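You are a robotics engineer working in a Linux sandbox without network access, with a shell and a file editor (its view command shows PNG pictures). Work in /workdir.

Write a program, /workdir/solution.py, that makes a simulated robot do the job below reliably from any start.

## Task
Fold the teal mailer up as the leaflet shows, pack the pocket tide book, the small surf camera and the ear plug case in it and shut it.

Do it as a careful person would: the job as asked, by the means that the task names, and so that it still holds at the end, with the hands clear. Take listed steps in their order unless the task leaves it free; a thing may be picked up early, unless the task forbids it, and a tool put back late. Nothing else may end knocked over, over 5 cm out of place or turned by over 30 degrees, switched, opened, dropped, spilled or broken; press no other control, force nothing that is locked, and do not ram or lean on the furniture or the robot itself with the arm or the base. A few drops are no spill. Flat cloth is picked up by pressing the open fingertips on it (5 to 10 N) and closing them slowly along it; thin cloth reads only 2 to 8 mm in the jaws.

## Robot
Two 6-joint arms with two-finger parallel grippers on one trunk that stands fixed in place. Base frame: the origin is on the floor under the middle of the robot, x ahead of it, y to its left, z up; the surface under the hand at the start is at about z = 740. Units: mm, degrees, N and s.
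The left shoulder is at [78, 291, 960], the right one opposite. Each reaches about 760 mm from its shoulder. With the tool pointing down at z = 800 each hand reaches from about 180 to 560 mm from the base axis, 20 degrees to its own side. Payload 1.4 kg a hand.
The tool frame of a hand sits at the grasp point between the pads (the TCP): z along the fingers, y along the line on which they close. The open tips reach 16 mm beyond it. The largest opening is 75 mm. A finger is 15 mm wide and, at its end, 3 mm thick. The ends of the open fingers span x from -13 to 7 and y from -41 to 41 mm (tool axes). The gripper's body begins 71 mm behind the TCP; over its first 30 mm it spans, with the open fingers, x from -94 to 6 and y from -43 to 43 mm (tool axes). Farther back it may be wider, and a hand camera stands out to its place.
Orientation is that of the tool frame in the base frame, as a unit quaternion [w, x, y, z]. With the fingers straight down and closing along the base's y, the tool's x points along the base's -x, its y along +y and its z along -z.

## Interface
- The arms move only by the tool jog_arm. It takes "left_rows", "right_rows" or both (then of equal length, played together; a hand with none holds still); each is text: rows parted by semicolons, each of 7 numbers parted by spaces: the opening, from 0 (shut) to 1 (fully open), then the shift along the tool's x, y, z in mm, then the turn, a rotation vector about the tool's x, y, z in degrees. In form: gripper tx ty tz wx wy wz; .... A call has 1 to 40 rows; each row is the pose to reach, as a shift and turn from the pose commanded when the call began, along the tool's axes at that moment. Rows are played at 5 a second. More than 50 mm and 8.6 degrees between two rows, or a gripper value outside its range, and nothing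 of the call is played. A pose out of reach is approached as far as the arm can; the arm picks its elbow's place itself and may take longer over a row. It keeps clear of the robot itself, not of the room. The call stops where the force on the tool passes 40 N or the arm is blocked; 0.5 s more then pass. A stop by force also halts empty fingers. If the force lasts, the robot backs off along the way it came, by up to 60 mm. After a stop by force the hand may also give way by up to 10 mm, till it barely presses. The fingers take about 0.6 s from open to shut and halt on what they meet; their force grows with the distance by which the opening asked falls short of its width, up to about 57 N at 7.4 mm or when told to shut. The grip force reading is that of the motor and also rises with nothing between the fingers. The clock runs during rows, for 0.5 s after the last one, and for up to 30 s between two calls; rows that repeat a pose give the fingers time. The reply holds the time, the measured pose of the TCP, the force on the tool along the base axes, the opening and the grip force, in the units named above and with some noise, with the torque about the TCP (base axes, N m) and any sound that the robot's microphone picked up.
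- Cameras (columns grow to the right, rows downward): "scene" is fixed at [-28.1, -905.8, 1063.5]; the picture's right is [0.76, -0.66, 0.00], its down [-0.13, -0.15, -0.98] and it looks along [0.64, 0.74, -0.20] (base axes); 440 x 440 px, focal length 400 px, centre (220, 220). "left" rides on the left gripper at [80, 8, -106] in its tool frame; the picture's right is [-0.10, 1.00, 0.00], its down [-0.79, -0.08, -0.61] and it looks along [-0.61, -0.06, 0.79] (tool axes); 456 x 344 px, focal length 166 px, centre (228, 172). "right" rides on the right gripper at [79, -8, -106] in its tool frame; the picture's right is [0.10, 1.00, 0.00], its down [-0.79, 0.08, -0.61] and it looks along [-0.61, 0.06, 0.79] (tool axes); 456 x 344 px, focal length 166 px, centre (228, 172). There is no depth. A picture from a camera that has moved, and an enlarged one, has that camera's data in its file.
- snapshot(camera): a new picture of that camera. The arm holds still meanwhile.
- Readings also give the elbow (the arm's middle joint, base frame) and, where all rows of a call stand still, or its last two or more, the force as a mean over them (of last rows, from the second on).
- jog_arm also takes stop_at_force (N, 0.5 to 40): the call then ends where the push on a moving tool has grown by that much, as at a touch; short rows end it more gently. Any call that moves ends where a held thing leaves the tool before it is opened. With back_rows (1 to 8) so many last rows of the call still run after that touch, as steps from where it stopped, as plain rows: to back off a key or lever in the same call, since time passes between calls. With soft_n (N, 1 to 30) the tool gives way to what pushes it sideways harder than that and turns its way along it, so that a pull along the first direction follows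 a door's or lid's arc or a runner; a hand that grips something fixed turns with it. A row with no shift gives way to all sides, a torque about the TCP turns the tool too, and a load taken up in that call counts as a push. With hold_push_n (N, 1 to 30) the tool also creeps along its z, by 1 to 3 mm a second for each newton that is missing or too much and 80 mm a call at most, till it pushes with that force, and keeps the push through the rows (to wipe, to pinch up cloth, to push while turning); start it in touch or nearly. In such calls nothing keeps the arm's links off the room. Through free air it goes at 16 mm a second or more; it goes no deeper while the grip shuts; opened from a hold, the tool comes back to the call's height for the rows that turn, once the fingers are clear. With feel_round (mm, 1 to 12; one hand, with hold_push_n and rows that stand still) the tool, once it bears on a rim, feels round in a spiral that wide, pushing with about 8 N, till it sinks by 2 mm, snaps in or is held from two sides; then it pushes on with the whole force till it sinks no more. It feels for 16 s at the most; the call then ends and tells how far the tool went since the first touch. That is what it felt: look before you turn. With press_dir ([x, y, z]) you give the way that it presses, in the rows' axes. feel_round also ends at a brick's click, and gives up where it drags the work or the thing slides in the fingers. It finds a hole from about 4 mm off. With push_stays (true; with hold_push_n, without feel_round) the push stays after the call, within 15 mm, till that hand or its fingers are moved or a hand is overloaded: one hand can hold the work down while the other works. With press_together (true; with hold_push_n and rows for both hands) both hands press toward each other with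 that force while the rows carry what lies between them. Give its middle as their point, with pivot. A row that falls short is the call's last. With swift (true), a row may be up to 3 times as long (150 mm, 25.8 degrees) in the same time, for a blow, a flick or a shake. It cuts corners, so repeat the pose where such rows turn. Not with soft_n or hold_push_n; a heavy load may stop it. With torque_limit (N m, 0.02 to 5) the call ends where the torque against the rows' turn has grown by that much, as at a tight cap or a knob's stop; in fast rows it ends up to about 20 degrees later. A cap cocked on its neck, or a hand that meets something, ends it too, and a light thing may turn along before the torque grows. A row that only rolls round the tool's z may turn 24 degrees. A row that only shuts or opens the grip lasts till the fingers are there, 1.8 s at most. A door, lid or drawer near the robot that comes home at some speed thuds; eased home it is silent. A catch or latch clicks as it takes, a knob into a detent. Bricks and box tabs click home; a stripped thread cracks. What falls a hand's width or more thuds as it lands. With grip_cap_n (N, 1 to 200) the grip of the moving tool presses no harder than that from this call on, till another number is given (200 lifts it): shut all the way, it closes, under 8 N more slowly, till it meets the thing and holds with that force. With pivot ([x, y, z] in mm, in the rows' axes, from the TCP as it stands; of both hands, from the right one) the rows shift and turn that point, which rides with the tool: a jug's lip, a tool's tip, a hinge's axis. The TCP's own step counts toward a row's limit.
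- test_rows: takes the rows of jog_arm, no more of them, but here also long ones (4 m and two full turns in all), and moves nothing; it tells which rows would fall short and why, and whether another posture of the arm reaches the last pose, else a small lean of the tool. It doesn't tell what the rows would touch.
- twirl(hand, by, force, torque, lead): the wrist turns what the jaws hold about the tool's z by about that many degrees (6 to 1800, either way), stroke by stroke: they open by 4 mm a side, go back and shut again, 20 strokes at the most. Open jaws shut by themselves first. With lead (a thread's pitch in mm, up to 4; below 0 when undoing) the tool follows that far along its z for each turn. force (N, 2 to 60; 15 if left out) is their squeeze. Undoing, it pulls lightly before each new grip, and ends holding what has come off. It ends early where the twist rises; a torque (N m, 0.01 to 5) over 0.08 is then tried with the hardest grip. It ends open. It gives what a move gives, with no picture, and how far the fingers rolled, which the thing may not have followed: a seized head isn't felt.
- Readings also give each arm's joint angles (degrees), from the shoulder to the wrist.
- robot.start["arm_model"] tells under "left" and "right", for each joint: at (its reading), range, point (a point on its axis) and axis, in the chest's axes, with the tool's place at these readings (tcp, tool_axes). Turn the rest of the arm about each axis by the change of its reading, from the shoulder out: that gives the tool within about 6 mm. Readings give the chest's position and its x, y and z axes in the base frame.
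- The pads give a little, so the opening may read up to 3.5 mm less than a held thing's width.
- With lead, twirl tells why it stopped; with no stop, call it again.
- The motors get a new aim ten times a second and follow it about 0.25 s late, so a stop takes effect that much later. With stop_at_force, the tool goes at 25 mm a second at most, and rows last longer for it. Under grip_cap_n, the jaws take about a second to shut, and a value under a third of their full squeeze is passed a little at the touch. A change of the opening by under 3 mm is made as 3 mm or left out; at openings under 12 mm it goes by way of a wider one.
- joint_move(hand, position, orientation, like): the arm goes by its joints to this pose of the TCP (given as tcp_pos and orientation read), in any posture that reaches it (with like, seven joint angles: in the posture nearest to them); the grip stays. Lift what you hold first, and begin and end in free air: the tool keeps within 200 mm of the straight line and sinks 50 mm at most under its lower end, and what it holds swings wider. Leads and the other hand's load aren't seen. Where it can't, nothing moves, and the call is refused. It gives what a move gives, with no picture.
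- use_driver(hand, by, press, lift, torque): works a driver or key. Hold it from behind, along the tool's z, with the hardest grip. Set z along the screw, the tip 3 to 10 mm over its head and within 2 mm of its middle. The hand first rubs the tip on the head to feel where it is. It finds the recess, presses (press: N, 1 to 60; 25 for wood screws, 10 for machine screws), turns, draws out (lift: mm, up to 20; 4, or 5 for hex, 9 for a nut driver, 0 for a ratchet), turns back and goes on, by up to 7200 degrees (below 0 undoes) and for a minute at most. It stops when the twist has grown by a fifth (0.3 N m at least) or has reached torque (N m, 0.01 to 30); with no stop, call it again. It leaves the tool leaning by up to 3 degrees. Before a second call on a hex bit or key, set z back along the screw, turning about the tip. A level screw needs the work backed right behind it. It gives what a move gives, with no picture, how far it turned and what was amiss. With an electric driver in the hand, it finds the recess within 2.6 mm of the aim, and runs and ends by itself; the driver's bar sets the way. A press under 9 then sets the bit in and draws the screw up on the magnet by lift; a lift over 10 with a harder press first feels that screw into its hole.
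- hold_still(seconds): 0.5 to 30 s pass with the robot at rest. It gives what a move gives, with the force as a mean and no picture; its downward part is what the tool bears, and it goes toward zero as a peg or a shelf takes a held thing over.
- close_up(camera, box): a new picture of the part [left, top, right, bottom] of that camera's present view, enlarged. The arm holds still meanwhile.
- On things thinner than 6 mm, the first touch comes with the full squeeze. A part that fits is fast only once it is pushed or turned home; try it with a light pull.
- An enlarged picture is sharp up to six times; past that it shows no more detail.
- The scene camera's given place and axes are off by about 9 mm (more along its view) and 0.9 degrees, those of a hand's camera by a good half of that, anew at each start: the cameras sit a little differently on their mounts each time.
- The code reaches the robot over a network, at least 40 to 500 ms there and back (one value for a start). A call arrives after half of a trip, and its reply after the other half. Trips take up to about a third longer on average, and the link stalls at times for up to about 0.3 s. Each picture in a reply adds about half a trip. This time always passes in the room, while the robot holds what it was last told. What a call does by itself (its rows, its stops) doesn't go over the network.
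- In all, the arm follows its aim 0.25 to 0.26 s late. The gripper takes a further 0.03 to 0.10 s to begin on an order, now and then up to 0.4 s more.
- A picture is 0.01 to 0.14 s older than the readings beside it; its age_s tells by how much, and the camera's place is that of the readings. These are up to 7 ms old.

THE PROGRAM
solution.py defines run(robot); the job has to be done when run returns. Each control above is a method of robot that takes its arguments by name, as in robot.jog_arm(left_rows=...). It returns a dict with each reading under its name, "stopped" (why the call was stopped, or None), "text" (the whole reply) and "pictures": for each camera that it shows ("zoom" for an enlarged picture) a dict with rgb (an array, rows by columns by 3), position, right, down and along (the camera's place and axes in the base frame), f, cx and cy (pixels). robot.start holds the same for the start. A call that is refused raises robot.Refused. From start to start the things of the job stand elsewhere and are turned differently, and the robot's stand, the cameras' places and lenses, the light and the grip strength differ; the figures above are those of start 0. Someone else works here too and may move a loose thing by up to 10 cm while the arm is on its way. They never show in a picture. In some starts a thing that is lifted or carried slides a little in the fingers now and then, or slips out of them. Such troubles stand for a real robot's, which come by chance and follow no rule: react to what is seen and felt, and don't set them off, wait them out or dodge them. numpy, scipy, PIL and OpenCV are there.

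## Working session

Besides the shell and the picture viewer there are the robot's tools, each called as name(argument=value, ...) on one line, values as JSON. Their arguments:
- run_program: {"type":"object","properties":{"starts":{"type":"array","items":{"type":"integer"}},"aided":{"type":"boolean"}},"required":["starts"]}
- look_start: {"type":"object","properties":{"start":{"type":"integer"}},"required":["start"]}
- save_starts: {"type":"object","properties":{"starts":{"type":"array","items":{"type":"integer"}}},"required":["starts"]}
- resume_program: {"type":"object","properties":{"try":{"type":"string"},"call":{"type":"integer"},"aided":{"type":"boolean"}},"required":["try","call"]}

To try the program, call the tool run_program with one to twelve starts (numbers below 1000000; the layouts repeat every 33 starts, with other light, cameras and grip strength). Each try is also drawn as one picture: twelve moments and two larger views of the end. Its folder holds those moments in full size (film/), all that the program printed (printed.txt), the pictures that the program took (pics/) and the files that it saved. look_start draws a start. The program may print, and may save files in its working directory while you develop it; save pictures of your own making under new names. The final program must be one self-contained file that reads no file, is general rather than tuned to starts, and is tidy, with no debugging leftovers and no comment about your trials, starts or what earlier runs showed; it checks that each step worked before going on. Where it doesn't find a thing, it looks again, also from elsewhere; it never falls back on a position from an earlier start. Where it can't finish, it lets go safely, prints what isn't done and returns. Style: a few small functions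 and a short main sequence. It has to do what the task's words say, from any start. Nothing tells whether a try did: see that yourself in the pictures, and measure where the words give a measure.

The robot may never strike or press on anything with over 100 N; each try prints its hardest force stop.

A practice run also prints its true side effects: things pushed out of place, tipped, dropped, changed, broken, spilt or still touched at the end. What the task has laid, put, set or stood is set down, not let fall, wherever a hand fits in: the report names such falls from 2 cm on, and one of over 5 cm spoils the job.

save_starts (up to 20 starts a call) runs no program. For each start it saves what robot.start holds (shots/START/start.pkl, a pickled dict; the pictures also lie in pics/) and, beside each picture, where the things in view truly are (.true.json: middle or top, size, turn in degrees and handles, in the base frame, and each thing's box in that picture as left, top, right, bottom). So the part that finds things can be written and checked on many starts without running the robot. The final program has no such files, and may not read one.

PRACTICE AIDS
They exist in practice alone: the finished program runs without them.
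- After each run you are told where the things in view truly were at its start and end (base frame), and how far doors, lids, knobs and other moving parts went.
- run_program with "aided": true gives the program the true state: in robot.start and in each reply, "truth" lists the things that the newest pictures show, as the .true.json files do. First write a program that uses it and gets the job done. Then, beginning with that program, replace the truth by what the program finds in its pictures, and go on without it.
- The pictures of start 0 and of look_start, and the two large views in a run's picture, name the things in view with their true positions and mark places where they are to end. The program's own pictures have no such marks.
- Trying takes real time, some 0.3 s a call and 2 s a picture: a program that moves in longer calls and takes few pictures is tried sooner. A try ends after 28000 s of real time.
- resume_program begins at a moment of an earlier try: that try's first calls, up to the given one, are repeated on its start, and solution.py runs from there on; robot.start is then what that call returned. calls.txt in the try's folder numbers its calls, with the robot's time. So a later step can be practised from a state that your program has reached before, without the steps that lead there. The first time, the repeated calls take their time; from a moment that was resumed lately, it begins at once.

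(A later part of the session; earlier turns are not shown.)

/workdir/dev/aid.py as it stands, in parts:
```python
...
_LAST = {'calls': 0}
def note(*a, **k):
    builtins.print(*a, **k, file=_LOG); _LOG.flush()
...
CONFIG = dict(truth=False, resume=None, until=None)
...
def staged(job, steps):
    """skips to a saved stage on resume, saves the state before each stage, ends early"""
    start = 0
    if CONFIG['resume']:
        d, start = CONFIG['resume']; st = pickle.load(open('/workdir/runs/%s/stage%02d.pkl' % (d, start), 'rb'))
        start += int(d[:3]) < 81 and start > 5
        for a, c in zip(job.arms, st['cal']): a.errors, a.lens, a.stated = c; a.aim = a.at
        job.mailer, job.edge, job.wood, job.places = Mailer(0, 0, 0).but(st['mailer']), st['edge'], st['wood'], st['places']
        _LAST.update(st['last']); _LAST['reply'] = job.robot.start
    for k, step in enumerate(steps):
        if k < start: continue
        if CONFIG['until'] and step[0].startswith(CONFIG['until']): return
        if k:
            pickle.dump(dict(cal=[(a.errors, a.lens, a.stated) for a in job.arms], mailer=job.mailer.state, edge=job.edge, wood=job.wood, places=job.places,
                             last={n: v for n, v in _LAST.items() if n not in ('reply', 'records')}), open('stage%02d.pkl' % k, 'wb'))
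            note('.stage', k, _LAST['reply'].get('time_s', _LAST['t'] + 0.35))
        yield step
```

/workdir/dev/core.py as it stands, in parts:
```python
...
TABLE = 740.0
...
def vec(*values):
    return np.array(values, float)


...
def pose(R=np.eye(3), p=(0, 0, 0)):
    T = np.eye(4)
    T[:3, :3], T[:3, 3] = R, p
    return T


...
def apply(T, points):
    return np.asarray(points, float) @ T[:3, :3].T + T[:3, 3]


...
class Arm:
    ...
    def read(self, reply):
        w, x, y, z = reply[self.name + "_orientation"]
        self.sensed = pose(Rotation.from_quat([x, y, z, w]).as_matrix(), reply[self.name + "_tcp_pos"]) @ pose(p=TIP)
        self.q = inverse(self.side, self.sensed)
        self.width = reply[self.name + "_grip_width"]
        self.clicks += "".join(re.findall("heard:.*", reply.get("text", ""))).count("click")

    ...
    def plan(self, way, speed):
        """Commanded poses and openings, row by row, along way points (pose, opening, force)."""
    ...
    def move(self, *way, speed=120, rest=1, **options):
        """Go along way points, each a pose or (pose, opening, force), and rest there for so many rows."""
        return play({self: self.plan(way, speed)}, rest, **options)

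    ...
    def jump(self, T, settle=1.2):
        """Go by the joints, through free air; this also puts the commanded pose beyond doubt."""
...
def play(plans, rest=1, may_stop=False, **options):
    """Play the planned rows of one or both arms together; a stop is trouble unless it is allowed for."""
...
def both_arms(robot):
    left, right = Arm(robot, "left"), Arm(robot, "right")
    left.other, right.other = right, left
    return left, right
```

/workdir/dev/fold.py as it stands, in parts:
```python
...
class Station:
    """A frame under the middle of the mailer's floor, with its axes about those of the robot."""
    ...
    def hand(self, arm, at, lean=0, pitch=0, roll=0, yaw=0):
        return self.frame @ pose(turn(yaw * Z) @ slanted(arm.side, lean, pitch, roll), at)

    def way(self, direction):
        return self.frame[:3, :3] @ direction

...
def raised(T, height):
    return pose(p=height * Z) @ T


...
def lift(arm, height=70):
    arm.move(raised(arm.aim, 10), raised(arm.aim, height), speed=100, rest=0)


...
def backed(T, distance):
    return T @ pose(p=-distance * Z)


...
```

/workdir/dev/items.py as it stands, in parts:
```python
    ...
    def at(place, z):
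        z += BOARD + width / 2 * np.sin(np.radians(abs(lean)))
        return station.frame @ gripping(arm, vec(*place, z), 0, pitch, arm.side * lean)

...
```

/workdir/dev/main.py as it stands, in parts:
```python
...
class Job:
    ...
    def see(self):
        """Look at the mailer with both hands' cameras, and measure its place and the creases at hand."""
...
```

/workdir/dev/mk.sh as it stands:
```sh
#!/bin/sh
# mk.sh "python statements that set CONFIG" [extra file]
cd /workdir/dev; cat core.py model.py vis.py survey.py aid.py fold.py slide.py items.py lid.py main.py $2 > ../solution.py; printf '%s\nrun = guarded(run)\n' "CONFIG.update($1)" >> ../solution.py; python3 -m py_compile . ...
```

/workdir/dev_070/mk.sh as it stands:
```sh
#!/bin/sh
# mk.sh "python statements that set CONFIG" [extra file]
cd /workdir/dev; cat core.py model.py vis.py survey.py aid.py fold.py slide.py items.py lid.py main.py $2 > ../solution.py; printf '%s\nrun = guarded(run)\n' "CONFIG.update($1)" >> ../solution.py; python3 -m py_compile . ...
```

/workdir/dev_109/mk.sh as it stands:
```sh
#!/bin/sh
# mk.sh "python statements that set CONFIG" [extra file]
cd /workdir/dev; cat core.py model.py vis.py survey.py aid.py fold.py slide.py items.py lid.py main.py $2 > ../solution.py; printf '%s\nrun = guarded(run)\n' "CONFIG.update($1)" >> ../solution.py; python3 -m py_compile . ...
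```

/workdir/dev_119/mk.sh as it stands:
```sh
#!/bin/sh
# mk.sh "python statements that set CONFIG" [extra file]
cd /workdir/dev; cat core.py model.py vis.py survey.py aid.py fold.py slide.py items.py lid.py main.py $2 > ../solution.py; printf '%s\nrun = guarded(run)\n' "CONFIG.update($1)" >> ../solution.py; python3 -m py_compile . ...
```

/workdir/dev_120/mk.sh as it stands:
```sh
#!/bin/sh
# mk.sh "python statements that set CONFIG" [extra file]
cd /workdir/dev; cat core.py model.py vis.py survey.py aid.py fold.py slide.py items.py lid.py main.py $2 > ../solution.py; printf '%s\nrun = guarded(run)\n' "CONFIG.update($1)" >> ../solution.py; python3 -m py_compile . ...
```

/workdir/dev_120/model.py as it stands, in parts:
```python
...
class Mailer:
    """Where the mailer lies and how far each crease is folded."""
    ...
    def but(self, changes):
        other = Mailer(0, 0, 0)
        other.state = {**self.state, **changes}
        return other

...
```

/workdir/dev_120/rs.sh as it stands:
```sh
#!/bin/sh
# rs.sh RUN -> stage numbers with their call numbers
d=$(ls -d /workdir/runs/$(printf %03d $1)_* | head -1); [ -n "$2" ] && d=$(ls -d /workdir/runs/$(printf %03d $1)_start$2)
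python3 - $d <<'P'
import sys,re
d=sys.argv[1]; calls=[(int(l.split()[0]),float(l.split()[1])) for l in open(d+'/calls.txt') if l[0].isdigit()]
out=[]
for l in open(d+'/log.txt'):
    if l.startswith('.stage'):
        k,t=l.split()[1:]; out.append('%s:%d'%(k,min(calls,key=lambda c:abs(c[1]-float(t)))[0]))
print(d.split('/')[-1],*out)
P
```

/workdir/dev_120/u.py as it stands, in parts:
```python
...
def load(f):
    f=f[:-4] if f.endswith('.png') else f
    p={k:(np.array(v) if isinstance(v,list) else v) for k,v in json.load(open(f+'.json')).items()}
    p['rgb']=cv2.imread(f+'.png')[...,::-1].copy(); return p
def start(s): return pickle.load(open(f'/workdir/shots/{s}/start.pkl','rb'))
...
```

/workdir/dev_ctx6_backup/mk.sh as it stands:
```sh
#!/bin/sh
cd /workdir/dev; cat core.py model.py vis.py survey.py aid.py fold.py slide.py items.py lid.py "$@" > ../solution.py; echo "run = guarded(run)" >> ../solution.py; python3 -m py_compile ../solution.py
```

```bash
cd /workdir; awk '/^.stage 1 /{on=1} /^.stage 4 /{on=0} on' runs/128_start58/log.txt | cut -c1-200 | head -120; cat dev/items.py
```

```text
.stage 1 94.6
.t105 r[ 266.6 -379.6  974.6] e[-3.4  0.4 -0.4] F[-2.  1. -1.] w75 M(475 101 102 t0)
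.t108 l[485.7 370.8 839.2] e[-3.3  3.   5.2] F[1. 0. 0.] w75
  located book [  0.5 502.7 387.4  68.4]
  err [3.  0.2] 0
.t110 l[503.7 388.  821.1] e[1.4 1.5 7.1] F[0. 0. 1.] w75
.t112 l[501.5 387.3 767.2] e[-0.8  0.9 -0.8] F[1. 1. 2.] w75
.t114 l[500.7 387.3 749.3] e[-1.7  0.9  5.3] F[-1. -0.  5.] w75
.t116 l[500.8 386.4 750.2] e[-1.5 -0.1 -1.1] F[ 2.  0. -2.] w75
.t118 l[500.9 386.2 750.5] e[-1.4 -0.2 -0.8] F[ 2.  0. -0.] w51
.t119 l[500.6 386.4 755.4] e[-1.7 -0.  -4.6] F[-0. -0. -3.] w51
.t123 l[342.5 561.1 772. ] e[-1.5  1.1 -2. ] F[ 3.  2. -2.] w51
.t124 l[341.8 561.5 751.3] e[-2.2  1.5  2.3] F[0. 0. 5.] w51
.t126 l[341.6 561.6 751.2] e[-2.4  1.6  7.2] F[ 1. -0.  6.] w51
.t127 l[340.7 557.7 751.2] e[-3.3 -2.3  7.2] F[-0. -3.  7.] w75
.t129 l[343.3 561.  812.4] e[-0.7  1.  -1.6] F[ 0.  0. -2.] w75
.t131 l[274.  383.3 974.5] e[ 4.   3.3 -0.5] F[2. 2. 1.] w75
OK setting the book aside t131
.stage 2 131.1
.t134 l[254.4 364.1 836.6] e[ 2.3 -0.5  2.6] F[-0.  0.  0.] w75
  located case [  0.9 254.  366.6 133.3]
  err [-2.  -0.9] -27
.t136 l[256.2 364.8 817.8] e[ 2.6 -0.9  3.8] F[-0. -2.  1.] w75
.t138 l[251.7 363.9 767.1] e[-1.9 -1.9 -0.9] F[2. 0. 3.] w75
.t140 l[251.1 363.7 745.5] e[-2.5 -2.1  1.5] F[1. 0. 7.] w75
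.t141 l[250.9 363.  747.6] e[-2.7 -2.8  0.1] F[-1.  1. -2.] w75
.t144 l[252.6 364.2 749.2] e[-1.  -1.5  1.7] F[ 2.  1. -0.] w44
.t145 l[254.6 365.4 760.7] e[ 1.  -0.3  0.7] F[ 1.  0. -1.] w44
.t148 l[442.9 560.5 773.5] e[-1.1  0.5 -0.5] F[-5. -3. -1.] w44
.t150 l[442.7 561.  756. ] e[-1.3  1.   7. ] F[1. 0. 6.] w44
.t151 l[442.5 561.2 756. ] e[-1.5  1.2 12. ] F[ 2. -0.  6.] w44
.t152 l[441.7 557.2 754.7] e[0. 0. 0.] F[ 4.  3. -1.] w66 |stopped in row 1 (left hand): the force on the tool passed its limit at 40 N (the readings are from after the stop); the commanded pose is no
TROUBLE set_aside stopped in row 1 (left hand): the force on the tool passed its limit at 40 N (the readings are from after the stop); the commanded pose is now the measured one
AGAIN setting the case aside
.t153 r[ 267.6 -380.4  975.3] e[ 0.  -0.  -0.1] F[-0.  1.  1.] w75
.t155 r[ 267.9 -380.   975.3] e[-2.1  0.   0.3] F[-1. -1. -0.] w75
.t157 l[441.7 558.2 754.2] e[ 0.5  0.6 -0.2] F[1. 1. 0.] w74
.t159 l[442.1 559.5 752.9] e[ 0.4  1.4 -1.3] F[4. 1. 3.] w74
.t160 l[440.6 559.9 758.9] e[-1.6  0.2 -6. ] F[ 6.  2. -2.] w74
.t162 l[439.3 561.8 821.5] e[-1.5  1.7 -5.4] F[-2. -2. -1.] w74
.t164 l[437.5 564.4 897.5] e[-2.   2.6 -3.9] F[-4. -4. -2.] w74
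.t166 l[269.5 382.2 968.3] e[-0.5  2.2 -6.7] F[-1.  1. -2.] w74
.t168 r[ 268.2 -380.5  975.1] e[ 0.1 -0.4 -0.4] F[-0. -1.  0.] w75
.t170 r[ 268.4 -380.1  975.1] e[-1.6 -0.1  0.1] F[-1. -1. -1.] w75
.t171 l[269.9 382.7 968.5] e[0.3 0.5 0.1] F[ 1.  1. -0.] w74
.t173 l[268.3 381.3 969.8] e[-1.7  1.3 -5.2] F[-0.  0. -2.] w74
.t177 l[ 426.   131.2 1010.6] e[0.1 0.6 2.6] F[-3.  1. -2.] w74
.t179 l[273.1 380.5 974.4] e[ 3.1  0.5 -0.6] F[3. 1. 1.] w74
.t183 r[ 423.3   61.  1014.2] e[-2.6  4.4  6.2] F[-5. -3. -2.] w75
.t186 r[ 274.7 -382.7  975.6] e[ 4.7 -2.7  0.6] F[ 2. -1.  2.] w75
 see (481 94 100) err(1 -1 -0)
.t189 l[288.2 308.9 921.1] e[-1.8 -1.1  1.1] F[-3. -0. -1.] w74
.t192 l[ 437.6  312.5 1000.6] e[-2.4  2.5  0.6] F[-3.  1. -2.] w74
.t194 l[274.  382.7 975. ] e[ 4.   2.7 -0. ] F[2. 1. 1.] w74
.t196 l[274.  382.7 975. ] e[ 4.   2.7 -0. ] F[2. 1. 1.] w74
.t199 r[ 289.6 -309.2  918.7] e[-0.4  0.8 -1.3] F[-3. -1. -1.] w75
.t202 r[ 437.2 -312.8  998.6] e[-2.8 -2.8 -1.4] F[-4. -0. -3.] w75
.t204 r[ 272.7 -381.6  975. ] e[ 2.7 -1.6  0. ] F[2. 0. 1.] w75
.t206 r[ 272.7 -381.6  975. ] e[ 2.7 -1.6  0. ] F[2. 1. 1.] w75
  spot case 0.94
.t210 l[449.2 557.7 842.3] e[ 2.  -1.7  8.3] F[3. 2. 1.] w74
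  located case [  0.6 449.9 563.7  87. ]
  err [2.  5.8] -9
.t212 l[450.4 559.9 820.2] e[ 1.3 -3.2  6.2] F[-3. -3.  1.] w74
.t213 l[448.6 560.2 767.1] e[-0.5 -2.9 -0.9] F[-6. -5.  0.] w74
.t215 l[448.8 560.8 752.7] e[-0.3 -2.3  8.7] F[3. 1. 6.] w74
.t217 l[449.4 561.4 754.9] e[ 0.3 -1.7  0.2] F[2. 1. 0.] w74
.t219 l[450.8 562.5 757.5] e[ 1.8 -0.6  2.9] F[ 1.  1. -1.] w44
.t220 l[450.  561.8 758.3] e[ 0.9 -1.3 -1.7] F[ 3.  1. -2.] w44
.t223 l[443.3 558.8 770.4] e[-0.7 -1.2 -3.6] F[ 5.  3. -1.] w44
.t224 l[444.8 559.9 755. ] e[ 0.8 -0.1  6. ] F[-6. -4.  3.] w44
.t225 l[444.9 560.3 754.9] e[ 0.9  0.3 10.9] F[-4. -3.  6.] w44
.t226 l[442.2 554.6 753.1] e[0. 0. 0.] F[-5. -4. -0.] w64 |stopped in row 1 (left hand): the force on the tool passed its limit at 40 N (the readings are from after the stop); the commanded pose is no
TROUBLE set_aside stopped in row 1 (left hand): the force on the tool passed its limit at 40 N (the readings are from after the stop); the commanded pose is now the measured one
AGAIN setting the case aside
.t228 r[ 272.2 -381.5  974.8] e[ 0.   0.1 -0. ] F[ 0. -1.  0.] w75
.t230 r[ 272.2 -381.   974.6] e[ 2.2 -1.  -0.4] F[ 2. -1.  1.] w75
.t231 l[442.4 555.7 753.5] e[0.  0.3 0.1] F[-2. -2. -0.] w74
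.t233 l[443.5 556.1 752.8] e[ 1.1  0.4 -0.7] F[ 1. -0.  3.] w74
.t234 l[444.3 555.9 760.6] e[ 0.8 -0.3 -4.3] F[ 8.  4. -3.] w74
.t235 l[445.4 556.6 825.2] e[ 1.   0.6 -3.4] F[ 0. -1. -2.] w74
.t237 l[446.1 557.9 902.2] e[ 0.9  1.2 -3. ] F[6. 3. 0.] w74
.t240 l[268.3 382.2 969.8] e[-1.7  2.2 -5.2] F[-0.  1. -2.] w74
.t242 r[ 272.1 -380.8  974.2] e[ 0.3  0.1 -0.2] F[-1.  0.  0.] w75
.t244 r[ 272.  -380.7  974.3] e[ 2.  -0.7 -0.7] F[ 1. -1.  0.] w75
.t245 l[268.5 382.5 970.2] e[0.1 0.3 0.1] F[ 0. -1. -1.] w74
.t247 l[268.6 381.2 970.6] e[-1.4  1.2 -4.4] F[ 1.  1. -1.] w74
.t250 l[ 427.5  130.4 1011. ] e[0.2 0.3 3. ] F[-5.  2. -2.] w74
.t253 l[272.3 380.2 974.5] e[ 2.3  0.2 -0.5] F[3. 1. 1.] w74
.t257 r[ 425.7   60.8 1013.2] e[-1.5  4.7  5.2] F[-2. -2. -2.] w75
.t260 r[ 274.1 -382.3  974.5] e[ 4.1 -2.3 -0.5] F[ 3. -0.  2.] w75
 see (481 94 100) err(1 -0 -0)
.t263 l[288.  309.1 920.8] e[-2.  -0.9  0.8] F[-2.  0. -0.] w74
.t266 l[437.3 312.3 998.8] e[-2.7  2.3 -1.2] F[-3. -0. -2.] w74
.t268 l[274.4 382.8 975.7] e[4.4 2.8 0.7] F[3. 1. 1.] w74
.t270 l[274.3 382.7 975.6] e[4.3 2.7 0.6] F[2. 1. 2.] w74
.t273 r[ 290.2 -309.1  918.7] e[ 0.2  0.9 -1.3] F[-2.  0. -0.] w75
.t276 r[ 438.  -312.7  999.3] e[-2.  -2.7 -0.7] F[-4. -0. -2.] w75
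.t278 r[ 272.3 -382.   974.6] e[ 2.3 -2.  -0.4] F[2. 0. 1.] w75
.t280 r[ 272.2 -382.   974.5] e[ 2.2 -2.  -0.5] F[ 3. -1.  1.] w75
  spot case 0.93
.t284 l[442.5 554.5 840.1] e[ 1.3 -2.   6.1] F[4. 3. 2.] w74
  located case [  0.5 445.7 564.8 136. ]
  err [2.8 5.8] 74
.t286 l[447.3 561.3 820.6] e[ 2.4 -2.9  6.6] F[-0.  0.  1.] w74
.t287 l[444.1 560.8 766.2] e[-0.8 -3.4 -1.8] F[3. 2. 0.] w74
.t290 l[445.3 562.6 752.7] e[ 0.4 -1.6  8.7] F[-1. -0.  6.] w74
.t291 l[445.4 562.  755.1] e[ 0.5 -2.2  0.4] F[ 2.  1. -2.] w74
.t294 l[445.3 562.7 755.7] e[ 0.4 -1.5  1. ] F[1. 0. 1.] w44
.t295 l[443.8 562.  756.5] e[-1.1 -2.2 -3.5] F[-1. -1. -1.] w44
.t297 l[444.  559.5 770.8] e[ 0.  -0.5 -3.2] F[ 8.  6. -2.] w44
.t298 l[445.3 559.8 754.8] e[ 1.3 -0.2  5.8] F[-8. -4.  4.] w44
.t300 l[445.3 559.8 754.8] e[ 1.3 -0.2 10.8] F[-1. -1.  6.] w44
.t301 l[443.2 553.7 752.9] e[-0.8 -6.3  8.9] F[-0. -1.  5.] w75
.t303 l[446.8 555.1 812.2] e[ 2.8 -4.9 -1.8] F[-1. -1. -2.] w75
.t305 l[268.1 381.7 966.3] e[-1.9  1.7 -8.7] F[-1.  1. -3.] w75
OK setting the case aside t305
.stage 3 305.3
OK setting the camera aside t305
# ---------------------------------------------------------------- the things to pack

SIZES = {"book": (80, 52, 16), "case": (46, 46, 18), "camera": (55, 37, 21)}
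# width in the jaws, the hand's pitch and lean, and where it goes down in the mailer and is slid to
PACKING = {"book": (52, 32, 10, (2, -34), (5, -40)),
           "case": (46, 42, 0, (16, 30), (30, 30)),
           "camera": (58, 19, -5, (-24, 28), (-18.5, 28))}


def has_colour(name, rgb, wood):
    """Which pixels have a thing's colour, judged beside that of the table."""
    red, green, blue = np.moveaxis(np.nan_to_num(rgb / wood, nan=1), -1, 0)
    if name == "book":
        return (green < 0.62 * red) & (red > 0.25)
    if name == "case":
        return (blue < 0.55 * green) & (green > 0.7 * red) & (red > 0.3)
    return (red < 0.43) & (green < 0.54) & (green < 1.7 * red + 0.02)


def spot(name, views, edge, wood, barred=()):
    """Roughly where a thing lies, outside of the barred circles (x, y, radius), or None."""
    step = 3
    colour = table_map(views, lambda rgb: has_colour(name, rgb, wood) * 1.0, TABLE + 12, step)
    bare = table_map(views, lambda rgb: (is_wood(rgb, wood) | (tealness(rgb) > 0.1)) * 1.0, TABLE, step)
    radius = np.hypot(*np.mgrid[-24:25, -24:25]) * step
    disc, ring = [cv2.filter2D(layer, -1, (mask / mask.sum()).astype(np.float32))
                  for layer, mask in ((colour, radius < 22), (bare, (radius > 52) & (radius < 70)))]
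    x, y = np.meshgrid(100 + step * np.arange(len(disc)), step * np.arange(disc.shape[1]) - 700, indexing="ij")
    in_reach = (x > edge) * (y > -620) * np.interp(np.hypot(x - 60, np.abs(y) - 300), (600, 720, 721), (1, 0.2, 0))
    score = disc * np.clip((ring - 0.45) / 0.2, 0, 1) * in_reach
    for circle in barred:
        score *= np.hypot(x - circle[0], y - circle[1]) > circle[2]
    note('  spot', name, '%.2f' % score.max())
    return vec(x.flat[score.argmax()], y.flat[score.argmax()]) if score.max() > 0.1 else None


def locate(name, view, near, wood):
    """A thing's place (x, y, yaw) by the outline of its colour near a point, or None."""
    length, width, height = SIZES[name]
    mask = cv2.morphologyEx(has_colour(name, view.rgb, wood).astype(np.uint8), cv2.MORPH_OPEN, np.ones((2, 2)))
    count, labels, stats, middles = cv2.connectedComponentsWithStats(cv2.morphologyEx(mask, cv2.MORPH_CLOSE, np.ones((9, 9))))
    fits = []
    for index in np.argsort(-stats[1:, 4])[:4] + 1:
        middle = view.on_plane(middles[index], TABLE + height)
        if np.linalg.norm(middle[:2] - near[:2]) > 130:
            continue
        around = np.radians(np.arange(0, 360, 12))
        ways = np.c_[np.cos(around), np.sin(around)]
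        shape = ways * 23 if name == "case" else vec(*box(-length / 2, length / 2, -width / 2, width / 2))
        corners = [(*corner, z) for corner in shape for z in (0, height)]
        found = (np.argwhere(labels == index)[:, ::-1] @ ways.T).max(0) + 0.5
        scale = np.linalg.norm(view.at[:3, 3] - middle) / view.f
        for yaw in (0, 45, 90, 135):
            fit = least_squares(lambda place: ((view.pixels(apply(on_table(*place), corners)) @ ways.T).max(0) - found) * scale,
                                (*middle[:2], yaw), loss="soft_l1", max_nfev=25)
            fits.append((np.abs(fit.fun).mean(), *fit.x))
    note("  located", name, vec(*min(fits)) if fits else None)
    return vec(*min(fits)[1:]) if fits and min(fits)[0] < 3.2 else None


def gripping(arm, point, yaw, pitch, lean=0):
    """The pose with the pads' middle a little above a point."""
    return pose(turn(yaw * Z) @ slanted(arm.side, lean, pitch), point + 9 * Z) @ pose(p=(1, 0, 5))


def grasp(arm, name, place, packing=False):
    """A pose from which the jaws close on a thing, and the thing's width in them; for packing, as it must be held then."""
    x, y, yaw = place
    away = np.degrees(np.arctan2(y - 300 * arm.side, x - 60))
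    holds = {"book": [(yaw + by, 52) for by in (0, 180)], "case": [(away + by, 46) for by in (0, 45, -45, 90, -90)],
             "camera": [(yaw + by, 58 if by % 180 else 40) for by in ((90, 270) if packing else (0, 90, 180, 270))]}[name]
    holds.sort(key=lambda hold: abs(wrap(hold[0] - away)))
    for skew, lean in [(0, 0)] + ([] if packing else [(skew, lean) for skew in (0, 12, -12, 24, -24) for lean in (0, 8, -8)]):
        for pitch in [PACKING[name][1]] if packing else (0, 10, -10, 20, -20, 30, 38, 45):
            for yaw, width in holds:
                T = gripping(arm, vec(x, y, TABLE + abs(lean) / 3), yaw + skew, pitch, lean)
                if arm.reaches(T) and arm.reaches(raised(T, 35)):
                    return T, width
    return None, 0


def hover(arm, place):
    """Look down on a place from nearby."""
    away = np.degrees(np.arctan2(place[1] - 300 * arm.side, place[0] - 60))
    arm.jump(backed(arm.within(gripping(arm, vec(*place[:2], TABLE + 30), away, 0)), 60))
    return look(arm, (114, 20, 342, 192))


def take(arm, name, T, width):
    """Close the jaws on a thing, make sure by its width that they have it, and lift it."""
    arm.jump(raised(backed(T, 40), 30), 0.5)
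    arm.move((raised(backed(T, 10), 14), 75), speed=80, rest=0)
    arm.move(T, speed=18, rest=2)
    clear = raised(T, max(arm.at[2, 3] - T[2, 3], 0) + 2)      # of the table, should the fingers have met it
    arm.move(clear, speed=18)
    arm.move(*[(clear, opening) for opening in np.arange(67, width - 12, -8)], (clear, 0), rest=3)
    if abs(arm.width - width) > 7:
        raise Trouble(f"the {name} was not between the jaws")
    arm.taken_at = T
    arm.move(raised(T, 16), speed=40, rest=0)


def set_down(arm, T):
    arm.move(raised(T, 5), speed=60, rest=0)
    arm.move(T, speed=18)
    arm.taken_at = None
    arm.move((T, 75), rest=3)
    lift(arm)


def put_back(arm):
    """Set the held thing down where it was picked up."""
    arm.move(raised(arm.at, TABLE + 100 - arm.at[2, 3]), raised(arm.taken_at, 80), speed=80)
    set_down(arm, arm.taken_at)


def lies_in(name, arm, station, wood):
    """Look down into the mailer; tell whether a thing's colour shows there."""
    length, width, height = SIZES[name]
    arm.jump(station.hand(arm, (-60, arm.side * 20, 215), 0, 10, 60), 0.5)
    arm.move((station.hand(arm, (-10, -arm.side * 22, 150), 0, 8, 90), 0), rest=5)
    view = look(arm, UPPER)
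    arm.move(station.hand(arm, (-70, arm.side * 20, 215), 0, 10, 60), rest=0)
    park(arm)
    inside = np.stack(np.meshgrid(range(-44, 47, 2), range(-76, 77, 2), [BOARD + height]), -1)[:, :, 0]
    rgb = view.colours(view.pixels(apply(station.frame, inside)))
    mask = has_colour(name, rgb, wood) & (rgb[..., 1] < 1.2 * rgb[..., 0]) & (rgb[..., 0] > 8)
    share = 4 * cv2.morphologyEx(mask.astype(np.uint8), cv2.MORPH_OPEN, np.ones((3, 3))).sum() / (length * width)
    note('  share', name, '%.2f' % share, 'v%d' % view.n)
    return share > 0.25


def stow(arm, station, name):
    """Carry the held thing into the mailer and set it down at its place."""
    width, pitch, lean, first, last = PACKING[name]

    def at(place, z):
        z += BOARD + width / 2 * np.sin(np.radians(abs(lean)))
        return station.frame @ gripping(arm, vec(*place, z), 0, pitch, arm.side * lean)

    arm.move(raised(arm.aim, 22), speed=60, rest=0)
    arm.move(at((-40, arm.side * 190), 30), at((-30, arm.side * 170), 80), at(first, 80), speed=150)
    arm.move(at(first, 8), speed=60, rest=0)
    arm.move(at(last, 6), at(last, 0), speed=18)
    arm.taken_at = None
    arm.move((at(last, 0), width + 8), rest=3)
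    arm.move(at(last, 30), speed=50, rest=0)
    arm.move(at(first, 85), at((-50, arm.side * 170), 110), speed=150, rest=0)
```

```bash
cd /workdir/dev; python3 - <<'P'
s=open('aid.py').read()
a="        _LAST.update(st['last']); _LAST['reply'] = job.robot.start\n"
assert a in s
s=s.replace(a,a+"        if CONFIG.get('see'): job.see()\n")
open('aid.py','w').write(s)
s=open('items.py').read()
a='''def take(arm, name, T, width):
    """Close the jaws on a thing, make sure by its width that they have it, and lift it."""
    arm.jump(raised(backed(T, 40), 30), 0.5)
    arm.move((raised(backed(T, 10), 14), 75), speed=80, rest=0)
    arm.move(T, speed=18, rest=2)
    clear = raised(T, max(arm.at[2, 3] - T[2, 3], 0) + 2)      # of the table, should the fingers have met it
    arm.move(clear, speed=18)
'''
b='''def alight(arm, T):
    """Go gently down to a pose, and ease off again should the table be in the way; give the pose reached."""
    arm.move(T, speed=18, rest=2)
    arm.move(raised(T, max(arm.at[2, 3] - T[2, 3], 0) + 2), speed=18)
    return arm.aim


def take(arm, name, T, width):
    """Close the jaws on a thing, make sure by its width that they have it, and lift it."""
    arm.jump(raised(backed(T, 40), 30), 0.5)
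    arm.move((raised(backed(T, 10), 14), 75), speed=80, rest=0)
    clear = alight(arm, T)
'''
assert a in s; s=s.replace(a,b)
a='''    arm.move(T, speed=18)
    arm.taken_at = None
    arm.move((T, 75), rest=3)
    lift(arm)
'''
b='''    clear = alight(arm, T)
    arm.taken_at = None
    arm.move(*[(clear, opening) for opening in np.linspace(arm.width + 4, 75, 4)], rest=3)
    lift(arm)
'''
assert a in s; s=s.replace(a,b)
open('items.py','w').write(s)
P
./mk.sh 'resume=("128_start56",12),until="locking",see=True'; ./rs.sh 128 56; ./rs.sh 128 58
```

```text
128_start56 1:102 2:121 3:138 4:138 5:193 6:222 7:255 8:284 9:302 10:359 11:414 12:444
128_start58 1:102 2:121 3:258 4:258 5:338 6:367 7:400 8:429 9:447 10:504 11:559 12:589
```

resume_program(try="125_start56", call=444, aided=true)

```text
start 56: the program ran to its end; ended at 849 s after 40 calls; force stops 0; side effects: none; picture: runs/129_start56/film.png
truly, at the start (base frame, mm): teal mailer middle [364.0, 126.0, 741.0], turned 129.0 degrees; pocket tide book middle [276.0, 466.0, 748.0], turned 171.0 degrees; teal mailer inside top [361.0, 123.0, 743.0], turned 129.0 degrees; small surf camera middle [362.0, -322.0, 752.0], turned 63.0 degrees; ear plug case middle [424.0, 378.0, 749.0], turned -74.0 degrees; teal mailer lid middle [232.0, 19.0, 741.0], turned to -0.0 degrees (shut 90.0, open 0.0); teal mailer back wall middle [297.0, 72.0, 741.0], turned to -0.0 degrees (shut 90.0, open 0.0); teal mailer left lid wing middle [296.0, -61.0, 741.0], turned to 0.0 degrees (shut 90.0, open 0.0); teal mailer left back ear middle [368.0, -14.0, 741.0], turned to 0.0 degrees (shut 90.0, open 0.0); teal mailer tuck flap middle [169.0, -31.0, 741.0], turned to -0.0 degrees (shut 90.0, open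 0.0); teal mailer right lid wing middle [167.0, 99.0, 741.0], turned to 0.0 degrees (shut 90.0, open 0.0); teal mailer right back ear middle [228.0, 160.0, 741.0], turned to 0.0 degrees (shut 90.0, open 0.0); teal mailer left outer wall middle [440.0, 30.0, 741.0], turned to -0.0 degrees (shut 90.0, open 0.0); teal mailer right inner wall middle [244.0, 275.0, 741.0], turned to 0.0 degrees (shut 90.0, open 0.0); teal mailer right wall top middle [265.0, 248.0, 741.0], turned to 0.0 degrees (shut 90.0, open 0.0); teal mailer right outer wall middle [287.0, 221.0, 741.0], turned to -0.0 degrees (shut 90.0, open 0.0)
truly, at the end (base frame, mm): teal mailer middle [421.0, 107.0, 741.0], turned -89.0 degrees; pocket tide book middle [324.0, 566.0, 748.0], turned -179.0 degrees; teal mailer inside top [425.0, 107.0, 743.0], turned -89.0 degrees; small surf camera middle [362.0, -322.0, 752.0], turned 63.0 degrees; ear plug case middle [423.0, 566.0, 749.0], turned -84.0 degrees; teal mailer left inner wall middle [419.0, 282.0, 797.0], turned to -0.0 degrees (shut 90.0, open 0.0); teal mailer left wall top middle [419.0, 253.0, 778.0], turned to -0.1 degrees (shut 90.0, open 0.0); teal mailer left lid wing middle [480.0, 211.0, 857.0], turned to 0.1 degrees (shut 90.0, open 0.0); teal mailer left front ear middle [386.0, 191.0, 774.0], turned to 96.5 degrees (shut 90.0, open 0.0); teal mailer left outer wall middle [419.0, 224.0, 759.0], turned to 33.4 degrees (shut 90.0, open 0.0); teal mailer left back ear middle [451.0, 192.0, 773.0], turned to 96.5 degrees (shut 90.0, open 0.0); teal mailer tuck flap middle [486.0, 108.0, 937.0], turned to 0.6 degrees (shut 90.0, open 0.0); teal mailer front wall middle [363.0, 106.0, 773.0], turned to 83.9 degrees (shut 90.0, open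 0.0); teal mailer lid middle [481.0, 108.0, 857.0], turned to -1.1 degrees (shut 90.0, open 0.0); teal mailer right inner wall middle [423.0, -67.0, 799.0], turned to 0.4 degrees (shut 90.0, open 0.0); teal mailer back wall middle [476.0, 108.0, 773.0], turned to 87.4 degrees (shut 90.0, open 0.0)
truly, parts that move: teal mailer lid turns from 90 (shut) to 0 (open) degrees: -0 at the start, -12.5 to 12.1 on the way, -1.1 at the end; teal mailer back wall turns from 90 (shut) to 0 (open) degrees: -0 at the start, -0.1 to 154.5 on the way, 87.4 at the end; teal mailer left lid wing turns from 90 (shut) to 0 (open) degrees: 0 at the start, 0 to 0.1 on the way, 0.1 at the end; teal mailer left back ear turns from 90 (shut) to 0 (open) degrees: 0 at the start, -56.9 to 163.1 on the way, 96.5 at the end; teal mailer tuck flap turns from 90 (shut) to 0 (open) degrees: -0 at the start, -0.1 to 3.8 on the way, 0.6 at the end; teal mailer right lid wing turns from 90 (shut) to 0 (open) degrees: 0 at the start, -1.2 to 0.1 on the way, -1 at the end; teal mailer right back ear turns from 90 (shut) to 0 (open) degrees: 0 at the start, -56.9 to 153.6 on the way, 91.1 at the end; teal mailer left outer wall turns from 90 (shut) to 0 (open) degrees: -0 at the start, -0 to 87 on the way, 33.4 at the end
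The mailer is folded, packed and shut.
```

```bash
cd /workdir/dev; sed -n '450,458p' ../runs/125_start56/calls.txt; sed -n '450,458p' ../runs/125_start58/calls.txt; cut -c1-200 ../runs/129_start56/log.txt | sed -n 1,24p; cat > x3.py <<'P'

def run(robot):
    st = pickle.load(open('/workdir/runs/128_start56/stage12.pkl', 'rb'))
    left, right = arms = both_arms(robot)
    for a, c in zip(arms, st['cal']): a.errors, a.lens, a.stated = c; a.aim = a.at
    _LAST.update(st['last']); _LAST['reply'] = robot.start; _LAST['on'] = True
    note(robot.start['text'])
    station = Station(Mailer(0, 0, 0).but(st['mailer']).but({'y': st['mailer']['y'] + 3}))
    arm, x, edge, opening = right, 0, 222.5, 30
    left.force = -14 * Z
    arm.bearing, push = vec(0, arm.side * opening / 2, 0), station.way(-7.5 * arm.side * Y)
    def pad(y, z, lean=12, pitch=-4, yaw=-6):
        return station.hand(arm, (x, arm.side * y, z), lean, pitch, 0, arm.side * yaw) @ pose(p=-arm.bearing)
    arm.aim = raised(pad(edge + 9, 1), 10)
    arm.sent = arm.plan([(pad(edge + 9, 1), opening, -5 * Z)], 18)[-1][0]
    felt = apply(arm.at, arm.bearing)[2] - TABLE
    note('felt', felt, (arm.at - arm.aim)[:3, 3])
    arm.move((pad(edge, felt - 4), opening, push - 3 * Z), speed=30)
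    note(_LAST['reply']['text'])
    rows = arm.plan([(pad(edge, felt - 2, *slant), opening, push + 2 * Z) for slant in ((), (22, 27, 0), (45, 28, 15))], 55)
    note(len(rows))
    r = play({arm: rows}, may_stop=True)
    note(r['text'])
P
./mk.sh '' x3.py
```

```text
450 795.6 s joint_move
451 797.4 s hold_still
452 798.5 s jog_arm
453 800.6 s jog_arm
454 802.3 s jog_arm
455 803.9 s jog_arm
456 805.4 s jog_arm
457 806.3 s jog_arm
458 808.1 s jog_arm
450 785.0 s joint_move
451 786.8 s hold_still
452 788.3 s jog_arm
453 790.4 s jog_arm
454 792.0 s jog_arm
455 793.6 s jog_arm
456 795.1 s jog_arm
457 795.9 s jog_arm
458 797.8 s jog_arm
.t785 r[ 275.5 -382.6  974.7] e[ 5.5 -2.6 -0.3] F[ 2. -0. -0.] w0
.t788 l[ 376.1  136.  1008.7] e[-3.1  2.1  0.7] F[-2.  1. -2.] w30
.t791 l[274.7 381.2 974.4] e[ 4.7  1.2 -0.6] F[3. 0. 1.] w30
.t794 r[ 376.5   62.3 1012.4] e[-2.6  2.4  4.4] F[-3. -4. -2.] w0
.t797 r[ 274.8 -382.9  974.3] e[ 4.8 -2.9 -0.7] F[3. 0. 2.] w0
 see (432 100 -90) err(1 -2 -0)
.stage 12 797.0
.t800 l[367.5 292.5 894.7] e[3.1 3.8 4.7] F[-1.  1.  1.] w30
.t803 l[421.7 110.  782.9] e[-1.5 -0.2 -1.1] F[-0.  1.  2.] w0
.t804 l[419.  109.3 751.9] e[-4.1 -0.9 -2.1] F[ 0. -0.  2.] w0
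.t807 l[417.8 112.2 748.7] e[-5.4  2.   4.7] F[-4.  4. 24.] w0
  touch left -14.0 6.4
.t810 r[ 426.9 -120.4  785.6] e[-3.  -1.6  1.4] F[-4. -1.  0.] w0 H[-5.  3. 23.]
.t811 r[ 428.5 -119.4  752.5] e[-1.4 -0.7 -1.7] F[ 0. -0.  2.] w30 H[-4.  2. 24.]
.t813 r[ 428.2 -119.8  748. ] e[-1.7 -1.1  3.9] F[-3. -1.  9.] w30 H[-4.  3. 23.]
  touch right -5.0 4.2
.t815 r[ 430.5 -103.9  749.7] e[0.5 5.8 5.6] F[ -5. -10.   6.] w30 H[-4.  3. 24.]
.t820 r[433.6 -91.1 772.8] e[-0.6 23.  19.2] F[ 1. -1.  2.] w30 H[-5.  5. 24.] Ro10 Rt6 Ri5
.t822 r[432.6 -97.8 764.3] e[0.2 1.6 2.2] F[-3. -1.  1.] w30 H[-5.  4. 24.] Ro6 Rt4
.t827 r[430.3  17.6 873.6] e[-2.1  1.3  2. ] F[-3. -2.  1.] w30 H[-6.  3. 24.] Ro84 Rt7
.t829 r[ 433.7 -147.6  814.9] e[2.4 0.5 1.5] F[-4.  1.  0.] w30 H[-5.  4. 24.] Ro34 Rt0 Ri0
.t832 r[ 275.2 -379.3  973.8] e[ 5.2  0.7 -1.2] F[2. 0. 0.] w30 H[-5.  3. 24.]
.t834 l[424.4 107.9 843.8] e[ 1.2 -2.4 -0.2] F[ 1.  0. -2.] w0
.t836 l[364.4 289.3 888. ] e[-0.1  0.7 -2. ] F[-1. -0. -3.] w0
```

resume_program(try="125_start56", call=453, aided=true)

```text
start 56: the program ran to its end; ended at 807 s after 2 calls; force stops 0; side effects: lost mailer is still touched; lost mailer right inner is still touched; picture: runs/130_start56/film.png
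truly, at the start (base frame, mm): teal mailer middle [364.0, 126.0, 741.0], turned 129.0 degrees; pocket tide book middle [276.0, 466.0, 748.0], turned 171.0 degrees; teal mailer inside top [361.0, 123.0, 743.0], turned 129.0 degrees; small surf camera middle [362.0, -322.0, 752.0], turned 63.0 degrees; ear plug case middle [424.0, 378.0, 749.0], turned -74.0 degrees; teal mailer lid middle [232.0, 19.0, 741.0], turned to -0.0 degrees (shut 90.0, open 0.0); teal mailer back wall middle [297.0, 72.0, 741.0], turned to -0.0 degrees (shut 90.0, open 0.0); teal mailer left lid wing middle [296.0, -61.0, 741.0], turned to 0.0 degrees (shut 90.0, open 0.0); teal mailer left back ear middle [368.0, -14.0, 741.0], turned to 0.0 degrees (shut 90.0, open 0.0); teal mailer tuck flap middle [169.0, -31.0, 741.0], turned to -0.0 degrees (shut 90.0, open 0.0); teal mailer right lid wing middle [167.0, 99.0, 741.0], turned to 0.0 degrees (shut 90.0, open 0.0); teal mailer right back ear middle [228.0, 160.0, 741.0], turned to 0.0 degrees (shut 90.0, open 0.0); teal mailer left outer wall middle [440.0, 30.0, 741.0], turned to -0.0 degrees (shut 90.0, open 0.0); teal mailer right inner wall middle [244.0, 275.0, 741.0], turned to 0.0 degrees (shut 90.0, open 0.0); teal mailer right wall top middle [265.0, 248.0, 741.0], turned to 0.0 degrees (shut 90.0, open 0.0); teal mailer right outer wall middle [287.0, 221.0, 741.0], turned to -0.0 degrees (shut 90.0, open 0.0)
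truly, at the end (base frame, mm): teal mailer middle [420.0, 107.0, 741.0], turned -89.0 degrees; pocket tide book middle [324.0, 566.0, 748.0], turned -179.0 degrees; teal mailer inside top [424.0, 107.0, 743.0], turned -89.0 degrees; small surf camera middle [362.0, -322.0, 752.0], turned 63.0 degrees; ear plug case middle [423.0, 566.0, 749.0], turned -84.0 degrees; teal mailer right inner wall middle [423.0, -81.0, 765.0], turned to 5.4 degrees (shut 90.0, open 0.0); teal mailer front wall middle [363.0, 107.0, 773.0], turned to 84.0 degrees (shut 90.0, open 0.0); teal mailer right wall top middle [422.0, -49.0, 753.0], turned to 5.9 degrees (shut 90.0, open 0.0); teal mailer back wall middle [476.0, 108.0, 773.0], turned to 87.4 degrees (shut 90.0, open 0.0); teal mailer left front ear middle [386.0, 192.0, 774.0], turned to 96.5 degrees (shut 90.0, open 0.0); teal mailer left back ear middle [451.0, 192.0, 773.0], turned to 96.5 degrees (shut 90.0, open 0.0); teal mailer right outer wall middle [422.0, -15.0, 747.0], turned to 9.4 degrees (shut 90.0, open 0.0); teal mailer right front ear middle [388.0, 20.0, 774.0], turned to 92.0 degrees (shut 90.0, open 0.0); teal mailer left outer wall middle [419.0, 225.0, 759.0], turned to 33.4 degrees (shut 90.0, open 0.0); teal mailer right back ear middle [453.0, 21.0, 773.0], turned to 91.2 degrees (shut 90.0, open 0.0); teal mailer lid middle [480.0, 108.0, 857.0], turned to -1.1 degrees (shut 90.0, open 0.0)
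truly, parts that move: teal mailer lid turns from 90 (shut) to 0 (open) degrees: -0 at the start, -1.1 to -0 on the way, -1.1 at the end; teal mailer back wall turns from 90 (shut) to 0 (open) degrees: -0 at the start, -0 to 87.4 on the way, 87.4 at the end; teal mailer left lid wing turns from 90 (shut) to 0 (open) degrees: 0 at the start, 0 to 0.1 on the way, 0.1 at the end; teal mailer left back ear turns from 90 (shut) to 0 (open) degrees: 0 at the start, 0 to 96.5 on the way, 96.5 at the end; teal mailer tuck flap turns from 90 (shut) to 0 (open) degrees: -0 at the start, -0 to 0.6 on the way, 0.6 at the end; teal mailer right lid wing turns from 90 (shut) to 0 (open) degrees: 0 at the start, 0 to 0 on the way, 0 at the end; teal mailer right back ear turns from 90 (shut) to 0 (open) degrees: 0 at the start, 0 to 91.2 on the way, 91.2 at the end; teal mailer left outer wall turns from 90 (shut) to 0 (open) degrees: -0 at the start, -0 to 33.4 on the way, 33.4 at the end
```

```bash
cd /workdir/dev; rm x3.py; ./mk.sh ''
```

```text
(no output)
```

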